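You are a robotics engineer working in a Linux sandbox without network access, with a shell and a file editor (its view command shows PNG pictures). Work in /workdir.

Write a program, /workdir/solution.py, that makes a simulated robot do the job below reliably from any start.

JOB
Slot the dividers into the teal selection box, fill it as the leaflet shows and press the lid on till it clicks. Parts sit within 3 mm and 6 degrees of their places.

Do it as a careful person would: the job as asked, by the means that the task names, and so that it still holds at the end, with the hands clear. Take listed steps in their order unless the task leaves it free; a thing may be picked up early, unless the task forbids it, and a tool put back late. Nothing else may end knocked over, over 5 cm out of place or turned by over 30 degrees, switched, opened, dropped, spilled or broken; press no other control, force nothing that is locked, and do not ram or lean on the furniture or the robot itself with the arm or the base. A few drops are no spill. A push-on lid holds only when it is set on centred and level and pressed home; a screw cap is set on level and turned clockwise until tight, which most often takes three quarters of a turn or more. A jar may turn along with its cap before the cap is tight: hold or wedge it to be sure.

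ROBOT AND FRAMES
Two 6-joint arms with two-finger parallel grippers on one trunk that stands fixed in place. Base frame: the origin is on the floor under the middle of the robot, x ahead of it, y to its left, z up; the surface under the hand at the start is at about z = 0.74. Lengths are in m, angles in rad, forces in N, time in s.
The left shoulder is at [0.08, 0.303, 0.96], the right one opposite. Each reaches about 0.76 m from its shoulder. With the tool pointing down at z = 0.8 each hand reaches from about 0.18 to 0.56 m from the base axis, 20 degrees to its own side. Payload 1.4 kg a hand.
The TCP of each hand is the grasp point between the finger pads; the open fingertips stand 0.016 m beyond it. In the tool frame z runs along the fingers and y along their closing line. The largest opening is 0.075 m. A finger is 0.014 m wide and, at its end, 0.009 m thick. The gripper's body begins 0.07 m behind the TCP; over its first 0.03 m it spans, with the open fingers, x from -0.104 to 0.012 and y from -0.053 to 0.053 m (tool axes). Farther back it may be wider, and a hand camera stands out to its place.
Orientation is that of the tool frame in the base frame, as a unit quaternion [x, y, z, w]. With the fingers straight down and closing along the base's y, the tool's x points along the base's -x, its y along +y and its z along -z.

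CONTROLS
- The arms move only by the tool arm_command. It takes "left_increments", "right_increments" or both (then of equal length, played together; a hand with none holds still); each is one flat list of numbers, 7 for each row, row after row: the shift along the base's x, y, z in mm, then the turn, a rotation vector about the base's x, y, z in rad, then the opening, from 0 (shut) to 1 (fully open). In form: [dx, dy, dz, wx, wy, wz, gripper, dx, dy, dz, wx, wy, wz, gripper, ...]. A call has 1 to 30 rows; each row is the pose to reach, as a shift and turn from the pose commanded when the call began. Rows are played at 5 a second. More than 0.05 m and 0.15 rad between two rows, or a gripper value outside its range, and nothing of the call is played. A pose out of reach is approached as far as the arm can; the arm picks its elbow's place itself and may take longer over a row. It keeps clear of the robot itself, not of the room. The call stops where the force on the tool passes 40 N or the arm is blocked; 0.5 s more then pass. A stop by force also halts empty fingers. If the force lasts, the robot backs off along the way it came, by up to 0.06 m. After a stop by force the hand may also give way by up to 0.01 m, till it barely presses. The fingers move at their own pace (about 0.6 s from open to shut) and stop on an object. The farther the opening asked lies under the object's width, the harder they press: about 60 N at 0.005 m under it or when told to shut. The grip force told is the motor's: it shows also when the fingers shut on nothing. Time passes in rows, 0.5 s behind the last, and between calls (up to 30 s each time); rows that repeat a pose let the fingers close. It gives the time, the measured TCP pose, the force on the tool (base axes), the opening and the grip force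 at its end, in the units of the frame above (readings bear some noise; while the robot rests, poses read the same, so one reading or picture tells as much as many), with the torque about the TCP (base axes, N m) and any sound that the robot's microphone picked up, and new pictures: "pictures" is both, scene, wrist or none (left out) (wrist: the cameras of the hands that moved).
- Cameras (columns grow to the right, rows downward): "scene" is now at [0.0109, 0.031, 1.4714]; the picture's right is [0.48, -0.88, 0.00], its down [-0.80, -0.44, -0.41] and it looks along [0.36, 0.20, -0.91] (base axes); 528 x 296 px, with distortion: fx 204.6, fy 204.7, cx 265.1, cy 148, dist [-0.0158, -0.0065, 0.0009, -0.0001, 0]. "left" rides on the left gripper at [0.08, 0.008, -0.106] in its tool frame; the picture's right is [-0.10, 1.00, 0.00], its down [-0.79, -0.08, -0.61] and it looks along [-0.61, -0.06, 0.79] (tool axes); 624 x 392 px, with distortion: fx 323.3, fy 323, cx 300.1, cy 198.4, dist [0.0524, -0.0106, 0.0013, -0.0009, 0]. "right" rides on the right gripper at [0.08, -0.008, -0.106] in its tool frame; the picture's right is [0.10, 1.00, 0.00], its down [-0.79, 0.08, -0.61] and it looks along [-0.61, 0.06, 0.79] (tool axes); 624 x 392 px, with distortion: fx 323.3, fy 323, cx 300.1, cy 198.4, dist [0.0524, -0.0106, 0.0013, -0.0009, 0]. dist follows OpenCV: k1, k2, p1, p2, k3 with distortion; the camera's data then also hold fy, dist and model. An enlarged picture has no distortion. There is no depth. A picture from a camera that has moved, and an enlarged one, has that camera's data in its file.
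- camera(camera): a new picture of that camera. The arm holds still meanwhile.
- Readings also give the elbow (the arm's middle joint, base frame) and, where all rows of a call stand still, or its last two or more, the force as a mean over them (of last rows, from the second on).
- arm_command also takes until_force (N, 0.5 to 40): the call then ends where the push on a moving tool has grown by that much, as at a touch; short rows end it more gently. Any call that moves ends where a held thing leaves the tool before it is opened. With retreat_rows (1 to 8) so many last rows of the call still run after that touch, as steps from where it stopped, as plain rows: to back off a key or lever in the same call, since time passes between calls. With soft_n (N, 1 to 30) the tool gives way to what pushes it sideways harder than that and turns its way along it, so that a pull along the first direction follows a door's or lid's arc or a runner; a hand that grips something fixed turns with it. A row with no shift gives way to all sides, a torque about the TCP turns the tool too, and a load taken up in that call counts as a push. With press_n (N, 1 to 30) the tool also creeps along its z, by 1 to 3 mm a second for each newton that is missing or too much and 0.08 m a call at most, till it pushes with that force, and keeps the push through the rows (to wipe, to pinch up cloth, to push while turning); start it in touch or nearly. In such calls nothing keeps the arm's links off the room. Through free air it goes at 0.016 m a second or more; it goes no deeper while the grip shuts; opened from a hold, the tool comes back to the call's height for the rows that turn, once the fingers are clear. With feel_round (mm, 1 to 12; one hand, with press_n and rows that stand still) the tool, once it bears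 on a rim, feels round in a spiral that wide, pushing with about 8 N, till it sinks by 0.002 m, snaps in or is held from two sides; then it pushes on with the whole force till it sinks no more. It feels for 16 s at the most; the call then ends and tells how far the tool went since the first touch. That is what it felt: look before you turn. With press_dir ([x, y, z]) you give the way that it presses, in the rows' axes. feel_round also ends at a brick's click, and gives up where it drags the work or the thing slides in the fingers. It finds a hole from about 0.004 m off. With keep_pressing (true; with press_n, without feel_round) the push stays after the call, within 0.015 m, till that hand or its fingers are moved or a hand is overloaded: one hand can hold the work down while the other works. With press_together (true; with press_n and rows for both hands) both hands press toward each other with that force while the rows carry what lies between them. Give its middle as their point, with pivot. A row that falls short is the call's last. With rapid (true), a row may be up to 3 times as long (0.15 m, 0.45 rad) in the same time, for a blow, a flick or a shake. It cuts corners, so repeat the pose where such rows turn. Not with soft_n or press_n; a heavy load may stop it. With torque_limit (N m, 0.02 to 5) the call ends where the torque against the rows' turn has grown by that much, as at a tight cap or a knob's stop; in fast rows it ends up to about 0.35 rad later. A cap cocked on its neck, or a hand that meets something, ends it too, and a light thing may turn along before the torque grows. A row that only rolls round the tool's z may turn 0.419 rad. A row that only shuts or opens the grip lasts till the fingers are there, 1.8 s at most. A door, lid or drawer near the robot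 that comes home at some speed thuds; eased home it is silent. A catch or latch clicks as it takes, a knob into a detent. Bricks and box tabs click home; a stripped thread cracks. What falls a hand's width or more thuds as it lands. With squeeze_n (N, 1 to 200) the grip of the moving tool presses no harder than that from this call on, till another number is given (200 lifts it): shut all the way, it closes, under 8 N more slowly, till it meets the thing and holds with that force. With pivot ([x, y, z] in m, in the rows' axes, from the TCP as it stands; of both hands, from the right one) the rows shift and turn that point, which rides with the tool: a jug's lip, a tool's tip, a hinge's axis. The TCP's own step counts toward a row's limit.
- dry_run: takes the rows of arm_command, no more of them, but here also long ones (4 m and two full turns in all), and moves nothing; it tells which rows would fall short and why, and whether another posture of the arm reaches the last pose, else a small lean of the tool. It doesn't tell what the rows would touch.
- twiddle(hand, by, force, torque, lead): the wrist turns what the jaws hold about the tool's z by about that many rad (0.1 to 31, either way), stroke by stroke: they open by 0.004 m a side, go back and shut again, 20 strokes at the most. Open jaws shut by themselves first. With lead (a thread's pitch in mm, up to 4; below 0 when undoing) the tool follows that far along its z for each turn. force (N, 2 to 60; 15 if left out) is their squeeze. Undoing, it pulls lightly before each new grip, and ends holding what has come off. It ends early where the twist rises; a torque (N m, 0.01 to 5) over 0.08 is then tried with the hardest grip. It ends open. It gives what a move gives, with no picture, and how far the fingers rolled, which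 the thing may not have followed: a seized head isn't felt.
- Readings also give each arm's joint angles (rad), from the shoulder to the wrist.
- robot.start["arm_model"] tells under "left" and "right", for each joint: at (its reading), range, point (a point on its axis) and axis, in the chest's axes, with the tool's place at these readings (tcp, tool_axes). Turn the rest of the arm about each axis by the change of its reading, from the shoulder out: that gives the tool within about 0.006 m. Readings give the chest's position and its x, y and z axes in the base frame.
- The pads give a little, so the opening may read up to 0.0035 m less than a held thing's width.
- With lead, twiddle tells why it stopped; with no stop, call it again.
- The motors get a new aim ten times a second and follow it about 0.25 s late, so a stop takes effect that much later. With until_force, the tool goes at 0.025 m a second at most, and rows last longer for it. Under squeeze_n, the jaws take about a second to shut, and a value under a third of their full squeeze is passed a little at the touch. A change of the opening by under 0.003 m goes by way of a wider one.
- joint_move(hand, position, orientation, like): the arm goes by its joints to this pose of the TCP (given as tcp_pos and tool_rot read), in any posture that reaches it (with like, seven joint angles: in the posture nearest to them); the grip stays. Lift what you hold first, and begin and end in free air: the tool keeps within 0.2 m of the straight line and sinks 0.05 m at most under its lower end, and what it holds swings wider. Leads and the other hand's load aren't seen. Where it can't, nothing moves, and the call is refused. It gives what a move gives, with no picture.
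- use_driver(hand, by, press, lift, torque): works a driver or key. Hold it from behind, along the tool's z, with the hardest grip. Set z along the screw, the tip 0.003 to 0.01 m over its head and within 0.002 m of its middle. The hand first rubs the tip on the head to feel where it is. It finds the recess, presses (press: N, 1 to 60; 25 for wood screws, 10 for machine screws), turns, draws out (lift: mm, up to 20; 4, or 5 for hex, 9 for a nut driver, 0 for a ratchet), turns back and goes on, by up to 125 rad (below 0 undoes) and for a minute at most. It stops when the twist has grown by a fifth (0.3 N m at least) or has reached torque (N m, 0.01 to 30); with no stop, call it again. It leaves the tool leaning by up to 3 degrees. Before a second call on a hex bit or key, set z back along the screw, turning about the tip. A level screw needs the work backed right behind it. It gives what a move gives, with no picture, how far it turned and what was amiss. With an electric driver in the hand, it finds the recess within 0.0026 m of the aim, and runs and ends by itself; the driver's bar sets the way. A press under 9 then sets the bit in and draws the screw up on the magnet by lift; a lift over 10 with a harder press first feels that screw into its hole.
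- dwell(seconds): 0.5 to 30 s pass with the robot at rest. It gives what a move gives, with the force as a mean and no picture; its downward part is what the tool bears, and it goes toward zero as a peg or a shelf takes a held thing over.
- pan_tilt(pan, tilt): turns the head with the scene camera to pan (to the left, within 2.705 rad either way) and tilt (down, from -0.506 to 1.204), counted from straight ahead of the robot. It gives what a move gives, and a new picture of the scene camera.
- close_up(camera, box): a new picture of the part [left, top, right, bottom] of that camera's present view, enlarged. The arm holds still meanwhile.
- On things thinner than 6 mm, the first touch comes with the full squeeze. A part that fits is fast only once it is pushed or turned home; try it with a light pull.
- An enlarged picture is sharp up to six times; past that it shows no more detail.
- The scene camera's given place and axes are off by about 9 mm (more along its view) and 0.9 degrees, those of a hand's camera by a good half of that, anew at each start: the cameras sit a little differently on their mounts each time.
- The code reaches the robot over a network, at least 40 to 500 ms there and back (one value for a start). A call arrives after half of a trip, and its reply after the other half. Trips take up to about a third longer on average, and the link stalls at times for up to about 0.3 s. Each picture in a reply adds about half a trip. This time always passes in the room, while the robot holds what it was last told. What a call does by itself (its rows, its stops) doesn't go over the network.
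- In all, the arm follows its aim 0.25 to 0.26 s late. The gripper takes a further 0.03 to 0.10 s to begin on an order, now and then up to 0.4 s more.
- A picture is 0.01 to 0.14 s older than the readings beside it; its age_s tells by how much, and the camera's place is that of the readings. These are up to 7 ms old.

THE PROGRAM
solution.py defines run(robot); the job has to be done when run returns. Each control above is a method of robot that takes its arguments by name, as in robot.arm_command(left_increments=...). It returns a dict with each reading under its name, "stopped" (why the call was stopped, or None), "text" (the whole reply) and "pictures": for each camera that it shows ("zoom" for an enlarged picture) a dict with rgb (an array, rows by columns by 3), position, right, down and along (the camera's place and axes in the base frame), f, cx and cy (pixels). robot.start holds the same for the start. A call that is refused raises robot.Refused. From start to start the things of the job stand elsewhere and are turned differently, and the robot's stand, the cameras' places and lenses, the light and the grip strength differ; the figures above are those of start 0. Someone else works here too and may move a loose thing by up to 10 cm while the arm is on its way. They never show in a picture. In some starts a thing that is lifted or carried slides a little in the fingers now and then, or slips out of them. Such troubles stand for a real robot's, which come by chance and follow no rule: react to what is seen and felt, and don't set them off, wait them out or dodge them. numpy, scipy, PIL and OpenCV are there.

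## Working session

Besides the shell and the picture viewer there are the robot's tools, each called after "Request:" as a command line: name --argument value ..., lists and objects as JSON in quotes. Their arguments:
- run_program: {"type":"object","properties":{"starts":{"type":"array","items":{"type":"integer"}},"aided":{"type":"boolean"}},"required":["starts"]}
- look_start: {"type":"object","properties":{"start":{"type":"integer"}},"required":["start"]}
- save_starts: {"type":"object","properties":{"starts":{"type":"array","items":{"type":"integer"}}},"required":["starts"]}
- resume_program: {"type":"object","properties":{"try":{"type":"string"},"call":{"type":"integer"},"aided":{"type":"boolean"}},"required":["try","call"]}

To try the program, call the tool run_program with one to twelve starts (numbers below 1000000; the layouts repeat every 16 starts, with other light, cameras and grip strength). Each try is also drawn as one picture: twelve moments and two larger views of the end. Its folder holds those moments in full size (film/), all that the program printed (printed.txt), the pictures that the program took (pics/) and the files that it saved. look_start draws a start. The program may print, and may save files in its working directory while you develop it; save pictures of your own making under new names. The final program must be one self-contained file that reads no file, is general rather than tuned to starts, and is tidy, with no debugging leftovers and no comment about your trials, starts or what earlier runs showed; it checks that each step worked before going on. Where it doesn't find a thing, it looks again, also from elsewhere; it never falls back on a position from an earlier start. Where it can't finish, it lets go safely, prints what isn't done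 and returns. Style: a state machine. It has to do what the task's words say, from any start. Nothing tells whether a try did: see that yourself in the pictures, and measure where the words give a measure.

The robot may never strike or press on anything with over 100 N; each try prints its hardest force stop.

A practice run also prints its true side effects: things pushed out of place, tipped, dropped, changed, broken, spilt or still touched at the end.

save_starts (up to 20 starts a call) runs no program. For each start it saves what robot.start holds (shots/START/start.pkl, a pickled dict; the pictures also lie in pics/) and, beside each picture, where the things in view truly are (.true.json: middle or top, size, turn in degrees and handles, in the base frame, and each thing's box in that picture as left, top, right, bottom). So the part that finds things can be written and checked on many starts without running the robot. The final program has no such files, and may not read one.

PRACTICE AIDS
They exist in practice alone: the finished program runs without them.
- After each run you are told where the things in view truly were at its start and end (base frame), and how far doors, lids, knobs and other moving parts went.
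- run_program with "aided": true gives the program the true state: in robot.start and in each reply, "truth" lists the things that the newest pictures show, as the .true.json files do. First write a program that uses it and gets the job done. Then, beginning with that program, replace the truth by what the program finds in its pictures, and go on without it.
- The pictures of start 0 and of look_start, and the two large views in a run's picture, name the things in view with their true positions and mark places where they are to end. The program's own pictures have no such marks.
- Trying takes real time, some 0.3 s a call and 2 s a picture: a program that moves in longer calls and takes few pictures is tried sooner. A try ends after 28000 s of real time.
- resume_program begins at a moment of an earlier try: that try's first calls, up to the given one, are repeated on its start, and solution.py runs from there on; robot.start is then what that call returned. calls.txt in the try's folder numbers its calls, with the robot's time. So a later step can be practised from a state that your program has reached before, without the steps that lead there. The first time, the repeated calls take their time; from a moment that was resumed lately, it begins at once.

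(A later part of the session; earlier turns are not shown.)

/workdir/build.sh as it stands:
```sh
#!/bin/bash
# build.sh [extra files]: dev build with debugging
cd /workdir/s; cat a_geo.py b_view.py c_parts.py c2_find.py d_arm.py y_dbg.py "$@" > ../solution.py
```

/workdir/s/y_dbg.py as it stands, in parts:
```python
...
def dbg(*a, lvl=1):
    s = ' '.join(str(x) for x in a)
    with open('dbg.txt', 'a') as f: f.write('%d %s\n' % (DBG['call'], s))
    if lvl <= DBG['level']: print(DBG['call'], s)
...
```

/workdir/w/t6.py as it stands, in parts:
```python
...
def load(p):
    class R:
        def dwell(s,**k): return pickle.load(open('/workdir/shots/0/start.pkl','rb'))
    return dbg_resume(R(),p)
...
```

```bash
cd /workdir; sed -n 331,643p s/e_job.py; cat s/x11.py; cat res.sh w/lg.sh
```

```text
            miss = to_twist(inverse(raised(pose, HOVER)) @ move.held)
            dbg("  miss", miss * 1000, lvl=2)  #DBG
            if np.abs(miss[:2]).max() < 5 * MM and abs(miss[5]) < 0.04:
                break
        return self.grasp

    def grasp(self):
        move, arm, kind = self.move, self.move.arm, self.move.kind
        for _ in range(3):
            arm.line(move.hand_at(move.pick), 0.004)
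            if abs((move.held - move.pick)[2, 3]) < 2 * MM:
                break
        arm.trim(move.hand_at(move.pick), 0.9 * MM)
        view = arm.look()
        fit = Fit(view, move.looks, inverse(view.pose) @ move.pick, spread([0.8 * MM] * 2, 0.6 * MM, [0.004] * 2, 0.01), reaches=(6, 3, 2))
        dbg("last look", fit.shift * 1000, "share %.2f" % fit.share)  #DBG
        if fit.share < 0.35:
            return self.back_off
        # The fingers centre the part between them, and square it unless its knob is round.
        off = to_twist(inverse(move.held) @ view.pose @ fit.T) * [1, 0, 1, kind is LID, 1, kind is LID]
        reply = arm.grip(0, 6, squeeze_n=kind.squeeze)
        move.hold = move.hold @ from_twist(off)
        dbg("grasp off", off * 1000, "width %.1f" % (arm.width * 1000), reply[arm.side + "_finger_force"])  #DBG
        if not move.gripped:
            return self.back_off
        if move.draw:
            return self.draw_rack
        if kind in BROWNIES:
            self.learn_warp(arm.look())
        self.loose.remove(move.part)
        self.holding = True
        arm.line(raised(arm.pose, BOX_TOP + 12 * MM + kind.size[2] - move.held[2, 3]), 0.007, 0.3, hold=0)
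        return self.show_divider if kind in DIVIDERS else self.carry

    def back_off(self):
        dbg("BACK OFF")  #DBG
        self.release(self.move.kind.wide)
        return self.choose

    def draw_rack(self):
        """Draw the rack out by the gripped divider."""
        move, arm = self.move, self.move.arm
        self.drawn = True
        before = arm.pose
        arm.line(frame(X * move.draw) @ before, 0.003, 0)
        dbg("drawn", move.draw * 1000, (arm.pose - before)[:3, 3] * 1000, arm.force)  #DBG
        for part in self.loose:
            if part.kind in DIVIDERS:
                part.pose = frame(X * (arm.pose - before)[0, 3]) @ part.pose
        self.release()
        return self.choose

    # -- states: putting it in place

    def seek_held(self, view, reach, tilt):
        """Search for a brownie or the lid in the fingers, as far as it may have slid and turned."""
        move = self.move
        T = inverse(move.arm.mount) @ move.hold @ move.warp
        near = steps_to(reach, 1.5 * MM)
        guess = search(view, T, move.held_looks(), (0, near), (2, near), (4, steps_to(tilt, 0.04)))
        fits = [Fit(view, move.held_looks(), start, IN_FINGERS, reaches=(5, 3, 2, 2)) for start in (T, guess)]
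        fit = max(fits, key=lambda fit: fit.count + 3 * (fit is fits[0]))
        dbg("seek held", to_twist(inverse(T) @ fit.T) * 1000, "share %.2f n %d w %.1f" % (fit.share, fit.count, move.arm.width * 1000))  #DBG
        return fit

    def learn_warp(self, view):
        """Note how far the fit of a freshly squeezed brownie is from where it truly is."""
        fit = self.seek_held(view, 3 * MM, 0.04)
        self.move.warp = inverse(self.move.hold) @ self.move.arm.mount @ fit.T
        self.move.match = fit.share

    def held_still(self, view, **options):
        """Whether a brownie lies in the fingers as it did."""
        move = self.move
        expected = inverse(move.arm.mount) @ move.hold @ move.warp
        fit = Fit(view, move.held_looks(**options), expected, spread([0.15 * MM] * 3, [0.004] * 3), reaches=(2,))
        dbg("held still", "share %.2f of %.2f w %.1f f %.1f" % (fit.share, move.match, move.arm.width * 1000, self.robot.last.get(move.arm.side + "_finger_force", -1)), lvl=2)  #DBG
        return fit.share > (0.4 if options else max(0.45, 0.75 * move.match))

    def sight_held(self, view):
        """Measure how the part lies in the fingers. Returns whether it is there."""
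        move, arm, kind = self.move, self.move.arm, self.move.kind
        if not move.gripped:
            return False
        if kind in BROWNIES:
            if self.held_still(view):
                return True
            fit = self.seek_held(view, 12 * MM, 0.6)
            move.match = fit.share
        else:
            doubt = IN_FINGERS if kind is LID else spread(0.2 * MM, 0.3 * MM, 0.3 * MM, 0.01, 0.003, 0.01)
            fit = Fit(view, move.held_looks(), inverse(arm.mount) @ move.hold, doubt)
            dbg("held", fit.shift * 1000, "share %.2f n %d w %.1f" % (fit.share, fit.count, arm.width * 1000), lvl=2 if fit.share > 0.4 and fit.surprise < 2 else 1)  #DBG
        if fit.share > 0.4:
            move.hold = arm.mount @ fit.T @ inverse(move.warp)
        return fit.share > 0.4 or kind in DIVIDERS

    def sight_side_on(self):
        """Measure from the head how a divider lies along the fingers."""
        move = self.move
        view = self.head_on_box()
        doubt = spread(4 * MM, 0.4 * MM, 2 * MM, 0.01, 0.1, 0.004)
        expected = inverse(view.pose) @ move.held
        guess = search(view, expected, move.kind.model(), (0, steps_to(14 * MM, MM)), (2, steps_to(9 * MM, 1.5 * MM)), (4, steps_to(0.5, 0.02)))
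        fit = Fit(view, move.kind.model(), expected, doubt, guess, (4, 2.5, 2))
        dbg("side on", fit.shift * 1000, "share %.2f n %d" % (fit.share, fit.count))  #DBG
        if fit.share > 0.6:
            move.hold = move.hold @ from_twist(fit.shift * [1, 0, 1, 0, 1, 0])
        return fit.share > 0.6

    @property
    def place(self):
        return self.move.kind.nearest(self.box @ self.move.goal.pose, self.move.place)

    @property
    def over_place(self):
        """The part's pose with its foot just above the rim."""
        return raised(self.place, BOX_TOP + 8 * MM + self.move.kind.size[2] - self.place[2, 3])

    def miss(self, pose):
        """The held part's twist away from a pose, and how far that puts its ends off sideways."""
        twist = to_twist(inverse(pose) @ self.move.held)
        return twist, np.linalg.norm(twist[:2]) + abs(twist[5]) * self.move.kind.size[0] / 2

    def sight_both(self):
        move, arm = self.move, self.move.arm
        view = arm.look()
        held = self.sight_held(view)
        return self.sight_box(arm, view, *((None, 0.25) if move.kind is LID else (move,))) and held

    def show_divider(self):
        """Hold the divider across the head's line of sight, and measure how it lies along the fingers."""
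        move, arm = self.move, self.move.arm
        across = self.box @ level([SLOT, 0, 16 * MM + DIVIDER[2]], np.pi / 2)
        shown = min((across @ T for T in move.kind.turns),
                    key=lambda T: arm.strain(move.hand_at(T), 0) + abs(wrap(yaw_of(T) - yaw_of(move.place))))
        arm.go(move.hand_at(shown), 0.02)
        self.sight_both()
        return self.carry if self.sight_side_on() else self.recover

    def carry(self):
        """Bring the part over its place, turned as suits the way that it lies in the fingers."""
        move, arm = self.move, self.move.arm
        if move.kind not in DIVIDERS and not self.sight_held(arm.look()):
            return self.recover

        def cost(place):
            short = short_of(move.kind, move.hold, place, self.box)
            strain = max(arm.strain(move.hand_at(raised(place, height)), move.kind.parted) for height in (short, 0.05))
            return strain + 30 * short + 0.1 * abs(wrap(yaw_of(place) - yaw_of(move.place)))

        move.place = min((self.place @ T for T in move.kind.turns), key=cost)
        if cost(move.place) == np.inf:
            dbg("NO REACH")  #DBG
            return self.put_back
        arm.go(move.hand_at(raised(self.over_place, 0.012)), 0.02)
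        return self.align

    def align(self):
        move, arm = self.move, self.move.arm
        arm.line(move.hand_at(self.over_place))
        for attempt in range(6):
            if not self.sight_both():
                return self.recover
            twist, off = self.miss(self.over_place)
            dbg("  align", twist * 1000, lvl=2)  #DBG
            tilt = np.abs(twist[3:5]).max()
            if off > 8 * MM or tilt > 0.1:
                return self.recover
            if off < ((2.0 if move.kind in BROWNIES else 1.0) + 0.2 * attempt) * MM and tilt < 0.025:
                break
            if off > 3 * MM or tilt > 0.015:
                arm.line(move.hand_at(self.over_place))
            arm.trim(move.hand_at(self.over_place))
        return self.lower_brownie if move.kind in BROWNIES else self.lower_divider if move.kind in DIVIDERS else self.press_lid

    def lower_brownie(self):
        move, arm = self.move, self.move.arm
        short = short_of(move.kind, move.hold, self.place, self.box)
        arm.line(move.hand_at(raised(self.place, short + MM)))
        for attempt in range(5):
            view = arm.look()
            self.sight_box(arm, view, move)
            target = raised(self.place, short)
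            twist, off = self.miss(target)
            still = self.held_still(view, boxed=True)
            dbg("lowered", twist * 1000, arm.force)  #DBG
            if off > 5 * MM or not (still or self.tries["recover"] > 1):
                return self.recover
            level_enough = twist[2] < 3 * MM and np.abs(twist[3:5]).max() < 0.03
            if level_enough and off < (0.8 + 0.1 * attempt) * MM:
                break
            if not level_enough:
                arm.line(move.hand_at(raised(target, MM)))
            arm.trim(move.hand_at(target))
        return self.let_go

    def lower_divider(self):
        move, arm = self.move, self.move.arm
        arm.line(move.hand_at(raised(self.place, -3 * MM)), 0.003, 0, hold=2)
        self.sight_box(arm, arm.look(), move)
        twist, _ = self.miss(self.place)
        dbg("lowered", twist * 1000, arm.force)  #DBG
        return self.recover if twist[2] > 4 * MM else self.let_go

    def press_lid(self):
        move, arm = self.move, self.move.arm
        arm.line(move.hand_at(raised(self.place, 8 * MM)), 0.003, 0.3)
        self.sight_both()
        dbg("lid near", self.miss(self.place)[0] * 1000)  #DBG
        arm.trim(move.hand_at(self.place))
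        arm.line(move.hand_at(raised(self.place, 2 * MM)), 0.003, 0)
        reply = arm.grip(0, 10, press_n=30, press_dir=[0, 0, -1])
        arm.aim = None
        dbg("pressed", self.miss(self.place)[0] * 1000, "snap" in reply["text"])  #DBG
        return self.let_go

    def let_go(self):
        self.release()
        return self.inspect

    # -- states: checking and mending

    def sight_placed(self, view, goal, place):
        """The pose of a part that should sit at a place in the box, or None."""
        kind = goal.kind
        model = kind.model(boxed=True) if kind in BROWNIES else kind.model()
        expected = inverse(view.pose) @ place
        guesses = [expected]
        if kind in BROWNIES:
            near = steps_to(6 * MM, MM)
            guesses.append(search(view, expected, model, (0, near), (1, near), (5, steps_to(0.28, 0.07))))
        doubt = spread([4 * MM] * 2, 0.3 * MM, [0.003] * 2, 0.1)
        fit = max((Fit(view, model, expected, doubt, guess, (5, 3, 2, 2)) for guess in guesses), key=lambda fit: fit.count)
        dbg("placed", kind.name[:7], goal.pose[:2, 3] * 1000, "world", (place[:3, :3] @ fit.shift[:3] * 1000)[:2], "%.1f deg" % np.degrees(fit.shift[5]), "share %.2f" % fit.share)  #DBG
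        return view.pose @ fit.T if fit.share > 0.5 else None

    def inspect(self):
        """See that the part sits in its place."""
        move, arm, kind = self.move, self.move.arm, self.move.kind
        arm.grip(FULL_OPENING, 3)
        view = arm.look()
        self.placed.append(move.goal)
        self.sight_box(arm, view, least=0.25 if kind is LID else 0.4)
        seen = self.sight_placed(view, move.goal, self.place)
        if kind in BROWNIES and seen is not None and not sits_well(seen, self.place) and self.again("nudge", 4):
            self.placed.pop()
            move.pick = seen
            return self.nudge
        self.tries.clear()
        return self.choose

    def nudge(self):
        """Slide a brownie to the middle of its cell with the fingertips on its top."""
        move, arm, kind = self.move, self.move.arm, self.move.kind
        move.hold = inverse(kind.hand_on(move.pitch, 2 * MM))
        arm.line(move.hand_at(raised(move.pick, 12 * MM)), 0.006, opening=20 * MM)
        arm.line(move.hand_at(move.pick), 0.002, 0)
        dbg("nudge", self.miss(move.pick)[0] * 1000, arm.force)  #DBG
        touch = inverse(move.pick) @ arm.pose
        arm.trim(self.place @ touch)
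        dbg("nudged", to_twist(inverse(self.place @ touch) @ arm.pose) * 1000, arm.force)  #DBG
        arm.line(raised(arm.pose, 0.05), 0.008, 0, hold=0)
        return self.inspect

    # -- states: setbacks and the end

    def recover(self):
        """After a stop or a doubt: rise clear, and go on with the part if it is still held."""
        move, arm = self.move, self.busy
        dbg("RECOVER", arm.width * 1000, arm.pose[:3, 3] * 1000)  #DBG
        dbg_state(self)  #DBG
        arm.look()  #DBG
        self.zoom(arm.pose[:3, 3], 3)  #DBG
        if not self.again("recover", MOST_TRIES):
            return self.give_up
        if not (self.holding and move.gripped):
            self.holding = False
            arm.grip(max(arm.opening, arm.width + 8 * MM))
        if arm.pose[2, 3] < 0.85:
            arm.line(raised(arm.pose, 0.855 - arm.pose[2, 3]), 0.006, 0)
        if self.holding and move.gripped:
            return self.show_divider if move.kind in DIVIDERS else self.carry
        self.holding = False
        return self.survey

    def put_back(self):
        """Set the held part down where it was taken from."""
        move, arm = self.move, self.move.arm
        nominal = move.pick @ move.kind.hand_on(move.pitch)
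        T = move.hand_at(move.pick) if arm.reaches(move.hand_at(move.pick), move.kind.wide) else nominal
        arm.go(raised(T, 0.06), 0.02)
        arm.line(T, 0.004, 0)
        self.release(move.kind.wide)
        self.loose.append(move.part)
        return self.choose

    def give_up(self):
        print("Not done:", ", ".join(place.kind.name for place in LEAFLET if place not in self.placed))
        return None

    def finish(self):
        self.park(self.busy)
        self.head_on_box()  #DBG
        print("The box is filled and its lid is on.")
        return None


def run(robot):
    robot = Counted(robot)  #DBG
    job = Job(robot)
    return dbg_run(job, job.find_box)  #DBG
    job.run(job.find_box)
import re
def run(robot):
    arm = Arm(robot, 'right')
    arm.go(hand_down([0.33, -0.25, 0.95], 0, 0))
    res = {}
    for opening in (0.3, 1.0):
      for y in (-0.4, -0.3, -0.2, -0.1, 0.0):
        for yaw in (-90, -45, 0, 45, 90):
            line = []
            for z in (0.775, 0.82, 0.86, 0.9, 0.95):
                if opening == 1.0 and (y not in (-0.2,) ): continue
                xs = np.arange(0.31, 0.165, -0.005)[:29]
                rows = []
                for x in xs:
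                    T = hand_down([x, y, z], np.radians(yaw), 0)
                    rows += list(np.r_[(T[:3, 3] - arm.aim[:3, 3]) / MM, turn_vector(T[:3, :3] @ arm.aim[:3, :3].T), opening])
                r = robot.dry_run(right_increments=rows)
                m = re.search(r'row (\d+): ([^;)]*)', r['text'])
                res[opening, y, yaw, z] = (xs[int(m.group(1)) - 1], m.group(2)) if m else (0, r['text'][:80])
    pickle.dump(res, open('map.pkl', 'wb'))
    print(r['text'][:400])
#!/bin/bash
# res.sh RUN CALL [extra.py]: build a solution that goes on from a saved state
cd /workdir; ./build.sh e_job.py $3
cat >> solution.py <<P

def run(robot):
    robot = Counted(robot); DBG['call'] = $2
    job = dbg_resume(robot, '/workdir/runs/$1/state$(printf %03d $2).pkl')
    dbg_run(job, job.choose)
P
#!/bin/bash
# lg.sh run n : last n lines of condensed log
grep -v "confirm\|notch \[\|found\| follow \| trim \|^[0-9]* -- " runs/$1/dbg.txt | tail -${2:-20} | tr -s ' ' | cut -c1-${3:-130}
```

```bash
cd /workdir; ./build.sh e_job.py; python3 -c "
import pickle
r=pickle.load(open('runs/031_start3/map.pkl','rb'))
import collections
print(collections.Counter(v[1] for v in r.values()))
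for op in (0.3,1.0):
  for y in (-0.4,-0.3,-0.2,-0.1,0.0):
    for yaw in (-90,-45,0,45,90):
      l=[r.get((op,y,yaw,z)) for z in (0.775, 0.82, 0.86, 0.9, 0.95)]
      if l[0] is None: continue
      print(op,y,yaw,' '.join('%3d%s'%(v[0]*1000, 'b' if 'body' in v[1] else ('-' if v[0]==0 else 'r')) for v in l))
"
```

```text
Counter({"the arm would meet the robot's body": 88, 'every row is in reach': 52, 'joint 6 at its end (1 is at the shoulder': 10})
0.3 -0.4 -90 224b 219b 204b   0-   0-
0.3 -0.4 -45 199b 199b 199b 169b   0-
0.3 -0.4 0 169b   0-   0-   0-   0-
0.3 -0.4 45 209b 204b 199b   0-   0-
0.3 -0.4 90 224b 219b 204b 184b 174b
0.3 -0.3 -90 224b 219b 204b 189b 179b
0.3 -0.3 -45 209b 209b 199b   0-   0-
0.3 -0.3 0 199b 219b 219b 209b   0-
0.3 -0.3 45 209b 204b 199b   0-   0-
0.3 -0.3 90 224b 219b 204b 184b 179b
0.3 -0.2 -90 224b 219b 204b 184b 174b
0.3 -0.2 -45 209b 209b 199b   0-   0-
0.3 -0.2 0 174b   0-   0-   0-   0-
0.3 -0.2 45 209b 204b 199b 169b   0-
0.3 -0.2 90 224b 219b 204b   0-   0-
0.3 -0.1 -90 310r 310r 310r 310r 310r
0.3 -0.1 -45 209b 209b 199b   0-   0-
0.3 -0.1 0 169b   0-   0-   0-   0-
0.3 -0.1 45 209b 204b 199b   0-   0-
0.3 -0.1 90 224b 219b 204b   0-   0-
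0.3 0.0 -90 310r 310r 310r 310r 310r
0.3 0.0 -45 209b 209b 199b   0-   0-
0.3 0.0 0 169b   0-   0-   0-   0-
0.3 0.0 45 209b 204b 199b   0-   0-
0.3 0.0 90 224b 219b 204b   0-   0-
1.0 -0.2 -90 224b 219b 204b 184b 174b
1.0 -0.2 -45 209b 209b 199b   0-   0-
1.0 -0.2 0 174b   0-   0-   0-   0-
1.0 -0.2 45 209b 204b 199b 169b   0-
1.0 -0.2 90 224b 219b 204b   0-   0-
```

```bash
cd /workdir; for s in 44 47; do echo == $s; grep -n -B3 -A4 "scout: gone\|no plan" runs/030_start$s/dbg.txt | grep -v "confirm\| follow \| trim \|notch \[" | tr -s ' ' | cut -c1-260 | grep -v "^[0-9]*-[0-9]* -- "; done
```

```text
== 44
439-197 found [('toffee ', [414, 342, 770]), ('pistach', [362, 252, 772]), ('toffee ', [485, 366, 772]), ('pistach', [434, 276, 772])]
440:197 scout: gone
442-197 == 5 toffee brownie left [511.5 296.6 773.1] yaw -70>-90 pitch 0.2
--
617-286 box left [ 1.5 0.7 -0.4 1. -1.8 0.7] share 0.98 n 114 s 1.7
618-286 placed toffee [-52.3 0. ] world [-1.8 -0. ] 0.2 deg share 1.00
620:286 no plan for toffee brownie 0
== 47
631-292 found [('toffee ', [527, 446, 775])]
632:292 scout: gone
634-292 == 8 toffee brownie left [526.6 446.3 774.8] yaw 122>90 pitch 0.0
--
961-456 found [('lid', [533, -119, 771])]
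962:456 scout: gone
964-456 == 13 lid right [ 533.3 -118.6 771.2] yaw 29>90 pitch 0.4
969-458 found [('lid', [532, -117, 770])]
970:458 scout: gone
972-458 == 13 lid right [ 531.8 -117. 770.5] yaw 75>90 pitch 0.4
```

```bash
cd /workdir; grep  "found\|== \|survey\|gone" runs/030_start44/dbg.txt | tr -s ' ' | cut -c1-420 | sed -n 1,40p | grep -v notch; echo; grep  "found\|== 8\|== 13\|survey\|gone" runs/030_start47/dbg.txt | tr -s ' ' | cut -c1-420 | grep -v notch | grep -B2 -A2 "== 8\|== 13" | head -30
```

```text
31 -- survey
38 found [('raspber', [391, 171, 773]), ('toffee ', [422, 341, 773]), ('toffee ', [495, 364, 774]), ('toffee ', [350, 318, 774]), ('toffee ', [516, 296, 773]), ('pistach', [465, 205, 774]), ('pistach', [371, 251, 774]), ('pistach', [444, 273, 774]), ('pistach', [538, 228, 773])]
38 found [('lid', [550, -316, 773])]
164 == 4 raspberry brownie left [390.7 171.3 773. ] yaw -42>-0 pitch 0.0
168 found [('raspber', [385, 172, 772]), ('toffee ', [511, 297, 773]), ('pistach', [460, 206, 774]), ('pistach', [439, 274, 774])]
195 == 5 toffee brownie left [349.7 318.2 773.7] yaw -77>-90 pitch 0.2
197 found [('toffee ', [414, 342, 770]), ('pistach', [362, 252, 772]), ('toffee ', [485, 366, 772]), ('pistach', [434, 276, 772])]
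197 scout: gone
197 == 5 toffee brownie left [511.5 296.6 773.1] yaw -70>-90 pitch 0.2
199 found [('pistach', [438, 277, 771]), ('toffee ', [510, 299, 770]), ('pistach', [531, 233, 772]), ('pistach', [460, 212, 773])]
234 == 6 toffee brownie left [413.8 342. 769.8] yaw 19>-0 pitch 0.1
236 found [('pistach', [437, 275, 772]), ('toffee ', [416, 343, 772]), ('toffee ', [487, 365, 773]), ('pistach', [528, 231, 772])]
255 == 7 toffee brownie left [487.5 365. 772.9] yaw 15>-0 pitch 0.0
257 found [('toffee ', [488, 367, 772])]
286 -- survey
294 found [('toffee ', [350, 318, 774]), ('pistach', [465, 205, 774]), ('pistach', [372, 251, 774]), ('pistach', [538, 228, 773]), ('pistach', [444, 273, 774])]
294 found [('lid', [550, -316, 773])]
294 survey ['lid', 'toffee ', 'pistach', 'pistach', 'pistach', 'pistach']
294 == 8 toffee brownie left [349.7 318.2 773.9] yaw -76>-90 pitch 0.0
296 found [('toffee ', [342, 318, 770]), ('pistach', [363, 251, 772]), ('pistach', [434, 275, 773])]
314 == 9 pistachio blondie left [465.3 205.5 773.9] yaw -75>-90 pitch 0.3
316 found [('pistach', [463, 206, 774]), ('pistach', [535, 230, 775])]
334 == 10 pistachio blondie left [362.7 251.5 771.8] yaw 14>-0 pitch 0.0
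336 found [('pistach', [367, 252, 773]), ('pistach', [439, 275, 773])]
396 == 11 pistachio blondie left [438.9 274.9 772.9] yaw 18>-0 pitch 0.0
398 found [('pistach', [439, 277, 772])]
426 == 12 pistachio blondie left [535.2 229.5 774.6] yaw 111>-0 pitch 0.0
428 found [('pistach', [534, 231, 773])]

237 found [('toffee ', [467, 453, 774]), ('pistach', [491, 386, 774]), ('toffee ', [558, 488, 773]), ('pistach', [586, 345, 775])]
259 found [('toffee ', [557, 489, 775]), ('pistach', [587, 347, 776]), ('toffee ', [563, 413, 775])]
286 == 8 toffee brownie left [557.2 489.3 774.9] yaw 37>-90 pitch 0.4
288 found [('toffee ', [557, 488, 774])]
290 == 8 toffee brownie left [556.9 488.3 773.9] yaw 37>-90 pitch 0.4
292 found [('toffee ', [527, 446, 775])]
292 scout: gone
292 == 8 toffee brownie left [526.6 446.3 774.8] yaw 122>90 pitch 0.0
294 found [('toffee ', [524, 445, 773]), ('pistach', [417, 360, 773]), ('pistach', [490, 386, 774])]
325 found [('pistach', [490, 388, 774]), ('pistach', [585, 348, 775]), ('pistach', [514, 321, 774])]
--
397 found [('pistach', [490, 386, 774])]
417 found [('pistach', [585, 347, 773])]
442 == 13 lid right [ 536.3 -116.4 773.3] yaw 76>90 pitch 0.4
444 found []
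446 == 13 lid right [ 536.3 -116.4 773.3] yaw 76>90 pitch 0.4
448 found [('lid', [533, -119, 771])]
450 == 13 lid right [ 532.9 -118.8 771. ] yaw 81>90 pitch 0.4
452 found []
454 == 13 lid right [ 532.9 -118.8 771. ] yaw 81>90 pitch 0.4
456 found [('lid', [533, -119, 771])]
456 scout: gone
456 == 13 lid right [ 533.3 -118.6 771.2] yaw 29>90 pitch 0.4
458 found [('lid', [532, -117, 770])]
458 scout: gone
458 == 13 lid right [ 531.8 -117. 770.5] yaw 75>90 pitch 0.4
460 found []
```

```bash
cd /workdir; ls runs/030_start47/ | grep "fit4[4-9]" | tr '\n' ' '; cat w/mont.py; cat w/t6.py | head -30; ls runs/030_start47/pics | tail -30 | tr '\n' ' '; sed -n 440,485p runs/030_start47/calls.txt | cut -c1-60 | tr '\n' ';'
```

```text
fit442_332.jpg fit442_333.jpg fit442_334.jpg fit442_335.jpg fit442_336.jpg fit442_337.jpg fit442_338.jpg fit442_339.jpg fit442_340.jpg fit442_341.jpg fit442_342.jpg fit442_343.jpg fit442_344.jpg fit442_345.jpg fit442_346.jpg fit442_347.jpg fit442_348.jpg fit442_349.jpg fit442_350.jpg fit444_351.jpg fit446_352.jpg fit448_353.jpg fit450_354.jpg fit452_355.jpg fit454_356.jpg fit456_357.jpg fit458_358.jpg fit458_359.jpg fit460_360.jpg fit462_361.jpg fit466_362.jpg fit469_363.jpg fit472_364.jpg fit472_365.jpg fit472_366.jpg fit476_367.jpg fit479_368.jpg fit479_369.jpg fit481_370.jpg fit481_371.jpg fit481_372.jpg fit485_373.jpg fit488_374.jpg fit488_375.jpg fit495_376.jpg fit495_377.jpg fit497_378.jpg fit497_379.jpg fit497_380.jpg import cv2,sys,numpy as np
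def mont(fs,out,cols=2,scale=1.0,label=True):
    ims=[cv2.imread(f) if isinstance(f,str) else f for f in fs]
    H=max(i.shape[0] for i in ims); W=max(i.shape[1] for i in ims)
    t=[]
    for f,i in zip(fs,ims):
        c=np.zeros((H,W,3),np.uint8); c[:i.shape[0],:i.shape[1]]=i
        if label and isinstance(f,str): cv2.putText(c,f.split('/')[-1][:-4],(3,14),0,0.5,(0,0,255),1)
        t.append(c)
    while len(t)%cols: t.append(np.zeros((H,W,3),np.uint8))
    m=np.vstack([np.hstack(t[r:r+cols]) for r in range(0,len(t),cols)])
    if scale!=1: m=cv2.resize(m,None,fx=scale,fy=scale,interpolation=cv2.INTER_CUBIC if scale>1 else cv2.INTER_AREA)
    cv2.imwrite(out,m)
if __name__=='__main__':
    mont(sys.argv[4:],sys.argv[1],int(sys.argv[2]),float(sys.argv[3]))
import sys,pickle,time; sys.path.insert(0,'/workdir')
from solution import *
np.set_printoptions(precision=2)
def load(p):
    class R:
        def dwell(s,**k): return pickle.load(open('/workdir/shots/0/start.pkl','rb'))
    return dbg_resume(R(),p)
if __name__=='__main__':
    j=load('/workdir/runs/024_start13/state204.pkl'); L=j.arms[0]; print(L.chain.limits.T)
    for cell,yaw in (((0,0),0),((1,0),0),((0,-1),0),((0,-1),-1.57),((1,-1),-1.57),((1,-1),0)):
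      for pitch in (0.3,0.5,0.6,0.7,0.8,0.9):
        T=j.box@level([cell[0]*CELL,cell[1]*CELL,0.04],yaw)@TOFFEE.hand_on(pitch); q=L.joints_for(T); J=L.chain.forward(q)[1]
        print(cell,yaw,pitch,q,'slack %.2f'%L.slack(T),'dq/dx',np.abs(np.linalg.inv(J)[:,:3]).max().round(1))
    j=load('/workdir/runs/024_start0/state037.pkl'); R=j.arms[1]
    for p in j.loose:
        if p.kind is NOTCH_UP:
            for T in p.kind.turns:
                H=p.pose@T@p.kind.hand_on(0); print(p.pose[:3,3],R.slack(H),R.intrusion(H,.022),R.chain.forward(R.joints_for(H))[0][:3,3]*1000)
    for T in NOTCH_UP.turns:
        H=j.box@LEAFLET[0].pose@T@p.kind.hand_on(0); print(R.slack(H),R.intrusion(H,.018), R.slack(raised(H,.06)))
518_right.json 518_right.png 521_right.json 521_right.png 522_right.json 522_right.png 523_zoom.json 523_zoom.png 525_right.json 525_right.png 528_right.json 528_right.png 530_right.json 530_right.png 531_right.json 531_right.png 532_zoom.json 532_zoom.png 534_right.json 534_right.png 537_right.json 537_right.png 544_right.json 544_right.png 546_right.json 546_right.png 560_right.json 560_right.png 563_zoom.json 563_zoom.png 440 826.8 s arm_command;441 830.2 s arm_command;442 830.5 s close_up;443 840.6 s arm_command;444 840.9 s camera;445 844.3 s arm_command;446 844.6 s camera;447 848.4 s arm_command;448 848.7 s camera;449 853.0 s arm_command;450 853.3 s camera;451 857.1 s arm_command;452 857.4 s camera;453 860.8 s arm_command;454 861.0 s camera;455 864.6 s arm_command;456 864.9 s camera;457 871.1 s arm_command;458 871.4 s camera;459 878.0 s arm_command;460 878.3 s camera;461 881.6 s arm_command;462 881.9 s camera;463 884.9 s arm_command;464 886.2 s arm_command;465 887.6 s arm_command;466 887.9 s camera;467 890.2 s arm_command;468 893.1 s arm_command;469 893.3 s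 camera;470 897.8 s arm_command;471 900.0 s arm_command;472 900.3 s camera;473 901.3 s camera;474 901.8 s close_up;475 904.4 s arm_command;476 904.6 s camera;477 906.8 s arm_command;478 908.6 s arm_command;479 908.9 s camera;480 910.7 s arm_command;481 911.0 s camera;482 911.8 s camera;483 912.2 s close_up;484 914.6 s arm_command;485 914.9 s camera;
```

```bash
cd /workdir; R=runs/030_start47; python3 w/mont.py w/a.png 3 0.42 $R/fit444_351.jpg $R/fit450_354.jpg $R/fit456_357.jpg $R/fit466_362.jpg $R/fit472_364.jpg $R/fit488_374.jpg
```

```text
(no output)
```

View /workdir/w/a.png

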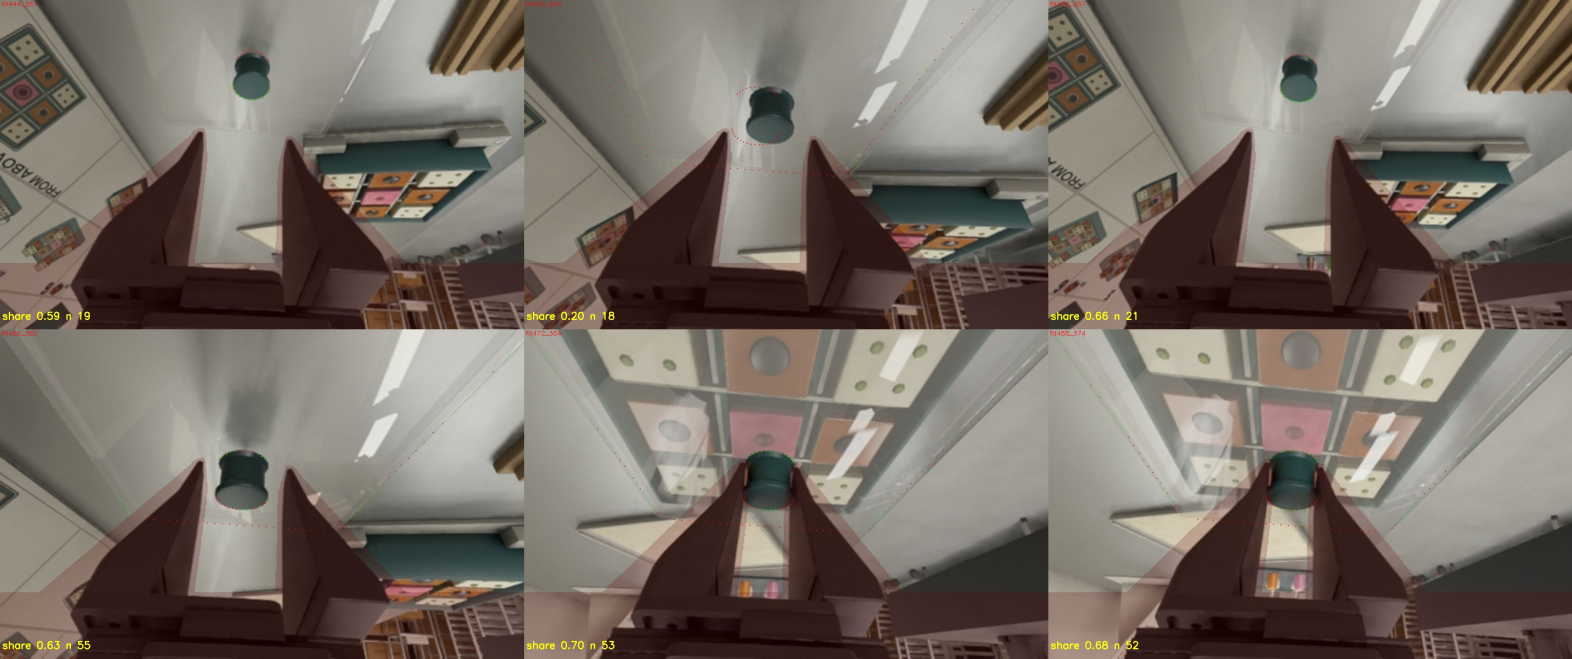

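```bash
cd /workdir; python3 - <<'E'
import re,glob
for d in sorted(glob.glob('runs/029_*')+glob.glob('runs/030_*')):
    cur=None; out=[]; al=None
    for l in open(d+'/dbg.txt'):
        m=re.match(r'(\d+) == (\d+)',l)
        if m: cur=int(m.group(2))
        if cur is not None and cur<4:
            m=re.match(r'(\d+) +(align|lowered) \[([^\]]*)\]',l)
            if m:
                v=[float(x) for x in m.group(3).split()]
                if m.group(2)=='align': al=v
                else: out.append('%s%d:%.1f>%.1f%s'%('*' if v[2]>4 else '',cur,al[0],v[0],'@'+m.group(1) if v[2]>4 else ''))
    print(d[-2:],' '.join(out))
E
```

```text
32 0:-0.4>1.8 1:-0.1>2.3 2:-0.1>0.7 3:0.1>-0.4
33 0:-0.8>-0.0 1:0.6>0.2 2:-0.7>0.3 3:-0.5>0.0
34 0:-0.0>-0.1 1:-0.0>0.4 2:-0.2>-0.4 3:0.6>-0.2
35 0:-0.1>-0.5 1:0.3>0.1 2:0.1>0.3 3:-0.2>0.0
36 0:-0.2>-0.3 1:-0.1>1.0 2:0.3>0.3 3:0.2>0.2
37 0:-0.4>-0.1 1:0.2>0.5 2:-0.5>0.2 3:-0.5>-0.6
38 0:-0.6>-1.7 1:0.4>0.3 2:0.6>-0.6 3:-0.1>-1.4
39 0:-0.1>-0.3 1:0.1>1.3 2:0.5>-0.5 3:-0.3>-0.8
40 0:-0.7>0.2
41 0:0.3>0.2 1:0.2>1.3 *2:-0.5>1.7@110 *2:0.4>-0.2@123 *2:0.2>-0.9@168 *2:0.6>0.6@183 *2:-0.2>-2.9@196 *2:0.7>2.9@213
42 0:-0.7>0.8 1:-0.0>0.3 2:-0.1>0.9 3:0.5>-0.5
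43 0:0.5>0.0 1:0.1>1.6 2:0.6>-0.5 *3:0.8>0.6@139 *3:0.6>-1.6@160 3:-0.5>-0.1
44 0:0.2>0.5 1:0.2>2.6 *2:-0.1>2.1@122 2:-0.1>-1.4 3:0.5>0.2
45 0:0.9>-0.2 1:0.6>-0.1 2:-0.4>0.6 *3:0.2>-1.0@146 3:0.6>-1.2
46 0:-0.0>-1.3
47 0:-0.1>0.7 1:-1.0>1.3 2:0.0>1.4 3:0.2>-0.1
```

```bash
cd /workdir; for p in "45 128 150" "44 105 124"; do set -- $p; awk -v a=$2 -v b=$3 '$1>=a && $1<=b' runs/030_start$1/dbg.txt | grep -v "confirm\|notch \[\|found\|^[0-9]* -- " | tr -s ' ' | cut -c1-125; echo; done; ls runs/030_start45 | grep "fit1[34]" | tr '\n' ' '
```

```text
128 grasp off [0.1 0. 0.1 0. 1.3 0. ] width 2.5 22.7
129 follow right [ 1.8 -0.3 0.5 -9.7 0. 1.8] leads [[-9, -29, -18, -26, -16, -10], [10, 20, 17, 22, 19, 13]]
131 follow right [ 3.1 -7.3 8.6 -5. -3.1 5.1] leads [[-9, -29, -21, -26, -15, -11], [9, 22, 17, 24, 19, 13]]
132 held [-0. 0.2 0. 0. 0. -5.8] share 0.43 n 12 w 2.5
132 box right [-0.6 -0.4 0.2 -2. 0.9 0.1] share 0.91 n 140 s 0.7
133 head box [ 0.7 -0.6 0.2 1.1 -0.1 -1.6] share 0.90
133 side on [-1.2 -0. -0.4 -2.5 -2.6 0.3] share 1.00 n 62
134 follow right [-0.2 9. -2.7 -7.8 1.2 -5.5] leads [[-9, -31, -21, -23, -15, -11], [9, 22, 17, 24, 19, 15]]
135 follow right [-0. -0.3 -3.1 3.3 -1.2 -0.7] leads [[-9, -31, -21, -25, -15, -11], [9, 22, 19, 24, 19, 15]]
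136 held [-0. 0. 0. -7.4 0.1 0.5] share 0.86 n 25 w 2.5
136 box right [ 1. -1.2 -0.1 0.1 -2. -3.5] share 0.85 n 131 s 1.3
136 align [-1.1 1.3 1. -7.1 3.1 4.8]
136 trim [ 1.1 -1.4 -4.8]
137 follow right [ 2. -2. -1. 2. -0.5 1.8] leads [[-9, -31, -21, -25, -15, -11], [9, 22, 19, 24, 19, 14]]
137 trim [ 0.6 -1. -0.8]
138 follow right [0. 0. 0. 2. 0.9 0. ] leads [[-9, -31, -21, -25, -15, -11], [9, 22, 19, 24, 18, 14]]
138 trim [ 0.6 0.3 -0.8]
139 held [-0. 0. 0. -3.9 0. 0.1] share 0.86 n 25 w 2.5
139 box right [-0.4 0.2 0.9 2. -0.2 0.6] share 0.82 n 126 s 2.4
139 align [ -0.1 -0.7 1.1 -27.5 -2.4 -0.3]
140 follow right [ 0.7 3. 5. -2. 4.8 -0.9] leads [[-9, -33, -21, -24, -18, -11], [9, 22, 16, 24, 18, 14]]
140 trim [ 1.6 1.4 -1.6]
141 follow right [ 2. 1. 0. -1.8 -1.2 3. ] leads [[-9, -33, -21, -23, -17, -11], [9, 22, 16, 24, 18, 12]]
141 trim [ 0.4 -0.9 1.3]
142 follow right [ 0. 0. 0. 0. -2.8 -1. ] leads [[-9, -33, -21, -23, -17, -11], [9, 22, 16, 24, 20, 12]]
142 trim [ 0.3 -0.7 0.3]
143 follow right [0. 0. 0. 2. 1.3 0. ] leads [[-9, -33, -21, -23, -17, -11], [9, 22, 16, 24, 19, 12]]
143 trim [0.4 0.3 0.3]
144 held [ 0. 0.1 0. -1.5 0. 0.8] share 0.86 n 25 w 2.5
144 box right [-1. -0.5 -0.8 -1.4 3.1 0.6] share 0.83 n 125 s 1.5
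144 align [ 0.2 0.1 -2.8 -7.2 -3.8 -0.1]
145 follow right [ -6.2 -41.9 -10.2 49.5 -6.1 -3. ] leads [[-9, -33, -21, -23, -17, -11], [9, 22, 16, 24, 19, 12]]
146 box right [ 0.9 -0.8 -1.3 -1.4 -1.4 -1.1] share 0.83 n 124 s 2.6
146 lowered [-1. -0.9 16.1 7.9 1.3 -2.2] [-0.2 -0.4 11.6]
146 RECOVER 2.5 [ 389. -147.9 795.3]
149 follow right [ 1. 0.1 1.1 -0.2 1. 1. ] leads [[-9, -33, -21, -23, -17, -11], [9, 22, 16, 24, 19, 12]]
150 follow right [-1.8 -0.3 3. 1.5 5.7 -1.9] leads [[-9, -33, -21, -23, -17, -11], [9, 22, 15, 24, 18, 12]]

106 follow right [ 1.9 -1. 0.9 0.2 1.3 2.1] leads [[-8, -25, -20, -19, -15, -16], [7, 16, 15, 16, 15, 12]]
107 aim [-0. -0.6 0.1 -0.3 -0.2 0.2] share 1.00 s 0.2
107 miss [ 0.7 0.5 0. -1.9 1.3 0.5]
108 follow right [-1.3 -4.9 3.8 -4.5 -1.1 -0.8] leads [[-7, -25, -20, -16, -14, -16], [7, 19, 13, 16, 15, 12]]
108 trim [-0.5 0.6 0.4]
109 last look [ 0.1 -0.8 -0. -0. -0.3 -1.3] share 0.94
110 grasp off [ 0.6 -0. -0.6 0. -0.1 -0. ] width 2.1 17.5
111 follow right [-1.7 0.2 -0.8 -6.4 0. -2.7] leads [[-6, -25, -19, -16, -14, -15], [7, 19, 13, 18, 15, 12]]
112 follow right [ 2.1 -8.5 3.3 -0.6 -5. -2. ] leads [[-6, -25, -20, -16, -13, -15], [6, 22, 13, 18, 15, 13]]
113 held [ 0. 0.1 0. 1. 0. -4. ] share 0.44 n 12 w 2.1
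113 box right [-0.2 0.1 0.3 -0.2 0.5 0.8] share 0.96 n 145 s 0.5
114 head box [-0.1 0.4 0.2 0.4 -0.2 -0.3] share 0.84
114 side on [ 1.4 0.1 -1.1 -0.3 13. -0. ] share 1.00 n 59
115 follow right [-0.7 4.1 5.8 4. 0.2 -3. ] leads [[-6, -27, -20, -16, -13, -15], [6, 22, 11, 17, 15, 13]]
116 follow right [ 1.3 -3. 2.3 -0.6 -1.5 0.9] leads [[-6, -27, -20, -16, -13, -15], [6, 24, 10, 17, 15, 13]]
117 held [-0. 0. 0. -6.7 0.1 0.6] share 0.89 n 24 w 2.1
117 box right [-0.1 0.5 -0.4 1.3 0.8 -3.2] share 0.91 n 127 s 1.0
117 align [-1. 0.1 1.3 -5.9 -0.2 4.6]
117 trim [ 1. -0.1 -4.6]
118 follow right [ 1. -1. -2. 2. -0.7 -1.9] leads [[-6, -27, -20, -17, -13, -15], [6, 24, 10, 17, 16, 14]]
118 trim [ 0.3 -0.6 -3.6]
119 follow right [ 0. 0. 0. 2. 1.4 -2.1] leads [[-6, -27, -20, -17, -13, -15], [6, 24, 10, 17, 15, 16]]
119 trim [ 0. 0.3 -2.6]
120 held [-0. 0.1 0. -3.1 0. 0.7] share 0.89 n 24 w 2.1
120 box right [ 0.2 0.4 0.8 0.6 -0.8 -0.8] share 0.91 n 127 s 2.1
120 align [ -0.1 -0.6 1.3 -15.4 -6.3 2.5]
121 follow right [ 0.1 -32.2 -28. 51.3 4.6 0.3] leads [[-6, -27, -20, -17, -13, -15], [6, 24, 10, 17, 15, 16]]
122 box right [ 0.4 1.2 -1.7 1.3 -0.5 -1.2] share 0.98 n 122 s 3.3
122 lowered [ 2.1 1. 17.8 2.4 -9.3 -0. ] [ 0.4 0.4 10.8]
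122 RECOVER 2.1 [348. 9.2 798.3]

fit132_117.jpg fit132_118.jpg fit133_119.jpg fit133_120.jpg fit136_121.jpg fit136_122.jpg fit139_123.jpg fit139_124.jpg fit144_125.jpg fit144_126.jpg fit146_127.jpg 
```

```bash
cd /workdir; python3 w/mont.py w/a.png 2 0.62 runs/030_start45/fit144_126.jpg $(ls runs/030_start44/fit120_*|tail -1)
```

```text
(no output)
```

View /workdir/w/a.png

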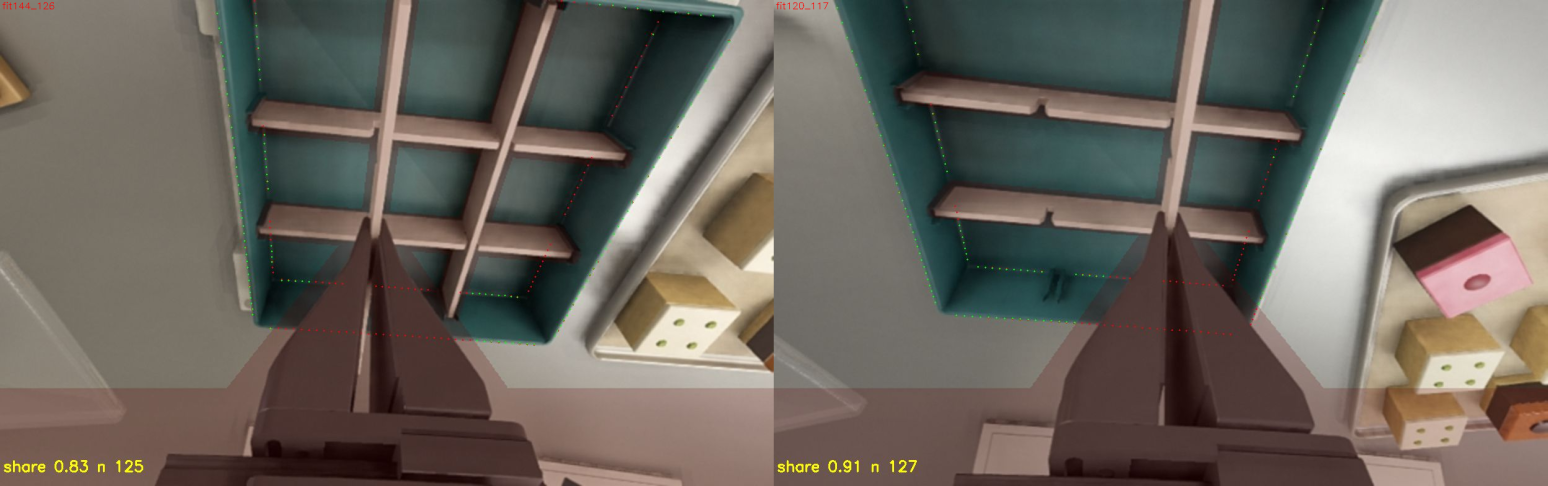

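```bash
cd /workdir; cat runs/030_start47/pics/518_right.json | head -c 700; echo; for s in 42 43 44 45 47; do echo $s; grep "== 13\|^[0-9]* found \[('lid" runs/030_start$s/dbg.txt | tr -s ' ' | cut -c1-70 | tr '\n' ';'; echo; done; python3 - <<'E'
import json,glob
for s in (42,43,44,45,47):
    fs=sorted(glob.glob(f'/workdir/runs/030_start{s}/pics/*_right.json')+glob.glob(f'/workdir/runs/030_start{s}/pics/*_left.json'))
    print(s,len(fs),fs[-1][-16:])
E
```

```text
{"position": [0.5079, -0.2261, 0.896], "right": [-0.9913, 0.0862, -0.0997], "down": [-0.0434, 0.5008, 0.8645], "along": [0.1245, 0.8613, -0.4927], "f": 323.3, "cx": 300.1, "cy": 198.4, "fy": 323.0, "dist": [0.0524, -0.0106, 0.0013, -0.0009, 0], "model": "radial", "age_s": 0.024}
42
38 found [('lid', [516, -209, 773])];389 == 13 lid right [ 515.8 -208.8 773. ] yaw 91>90 pitch 0.2;391 found [('lid', [512, -210, 773])];391 == 13 lid right [ 511.7 -210. 772.5] yaw 78>90 pitch 0.2;393 found [('lid', [513, -209, 774])];
43
38 found [('lid', [532, -337, 773])];489 == 13 lid right [ 532.2 -337.2 773.1] yaw 90>89 pitch 0.0;491 found [('lid', [532, -336, 771])];491 == 13 lid right [ 531.7 -336.5 771.3] yaw 109>89 pitch 0.0;493 found [('lid', [532, -336, 772])];
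44
38 found [('lid', [550, -316, 773])];294 found [('lid', [550, -316, 773])];449 == 13 lid right [ 549.7 -315.8 773.4] yaw 113>90 pitch 0.0;451 found [('lid', [548, -316, 774])];
45
38 found [('lid', [562, -419, 773])];445 == 13 lid right [ 561.5 -419.1 773.2] yaw 98>90 pitch 0.0;447 found [('lid', [563, -418, 774])];
47
38 found [('lid', [536, -116, 773])];442 == 13 lid right [ 536.3 -116.4 773.3] yaw 76>90 pitch 0.4;446 == 13 lid right [ 536.3 -116.4 773.3] yaw 76>90 pitch 0.4;448 found [('lid', [533, -119, 771])];450 == 13 lid right [ 532.9 -118.8 771. ] yaw 81>90 pitch 0.4;454 == 13 lid right [ 532.9 -118.8 771. ] yaw 81>90 pitch 0.4;456 found [('lid', [533, -119, 771])];456 == 13 lid right [ 533.3 -118.6 771.2] yaw 29>90 pitch 0.4;458 found [('lid', [532, -117, 770])];458 == 13 lid right [ 531.8 -117. 770.5] yaw 75>90 pitch 0.4;
42 144 s/486_right.json
43 169 s/580_right.json
44 149 s/527_right.json
45 152 s/525_right.json
47 164 s/560_right.json
```

```bash
cd /workdir; python3 - <<'E'
import json,glob
for f in sorted(glob.glob('shots/*/pics/*scene.true.json'))[:16]:
    t=json.load(open(f))
    t=t if isinstance(t,list) else t.get('things',t)
    print(f.split('/')[1],[ (x.get('name')[:5],x.get('turn_deg',x.get('turn'))) for x in t if 'lid' in x.get('name','') or 'box' in x.get('name','')], end='; ')
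print(json.dumps([x for x in json.load(open('shots/1/pics/000_scene.true.json')) if 'lid' in x['name']])[:500])
E
```

```text
1 [('clear', None), ('teal ', None)]; 10 [('clear', None)]; 11 [('clear', None)]; 2 [('clear', None), ('teal ', None)]; 4 [('clear', None), ('teal ', None)]; 5 [('clear', None)]; 6 [('clear', None), ('teal ', None)]; 8 [('clear', None), ('teal ', None)]; Traceback (most recent call last):
  File "<stdin>", line 6, in <module>
TypeError: string indices must be integers, not 'str'
```

```bash
cd /workdir; python3 - <<'E'
import json,glob
for f in sorted(glob.glob('shots/*/pics/*.true.json')):
    t=json.load(open(f))
    L=[x for x in t['things'] if 'clear' in x['name'] or 'teal' in x['name']] if isinstance(t,dict) and 'things' in t else None
    if L and 'scene' in f: print(f.split('/')[1],[{k:v for k,v in x.items() if k not in('box','name','size','picture_box')} for x in L][:1])
E
```

```text
1 [{'centre': [0.52, -0.245, 0.756], 'yaw': -165.0, 'tilt': 0, 'foot_top_z': [0.74, 0.773]}]
10 [{'centre': [0.515, -0.195, 0.756], 'yaw': -89.0, 'tilt': 0, 'foot_top_z': [0.74, 0.773]}]
11 [{'centre': [0.518, -0.321, 0.756], 'yaw': -89.0, 'tilt': 0, 'foot_top_z': [0.74, 0.773]}]
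2 [{'centre': [0.463, -0.215, 0.756], 'yaw': 5.0, 'tilt': 0, 'foot_top_z': [0.74, 0.773]}]
4 [{'centre': [0.551, -0.167, 0.756], 'yaw': -96.0, 'tilt': 0, 'foot_top_z': [0.74, 0.773]}]
5 [{'centre': [0.537, -0.149, 0.756], 'yaw': -159.0, 'tilt': 0, 'foot_top_z': [0.74, 0.773]}]
6 [{'centre': [0.525, -0.36, 0.756], 'yaw': -90.0, 'tilt': 0, 'foot_top_z': [0.74, 0.773]}]
8 [{'centre': [0.461, -0.258, 0.756], 'yaw': -86.0, 'tilt': 0, 'foot_top_z': [0.74, 0.773]}]
```

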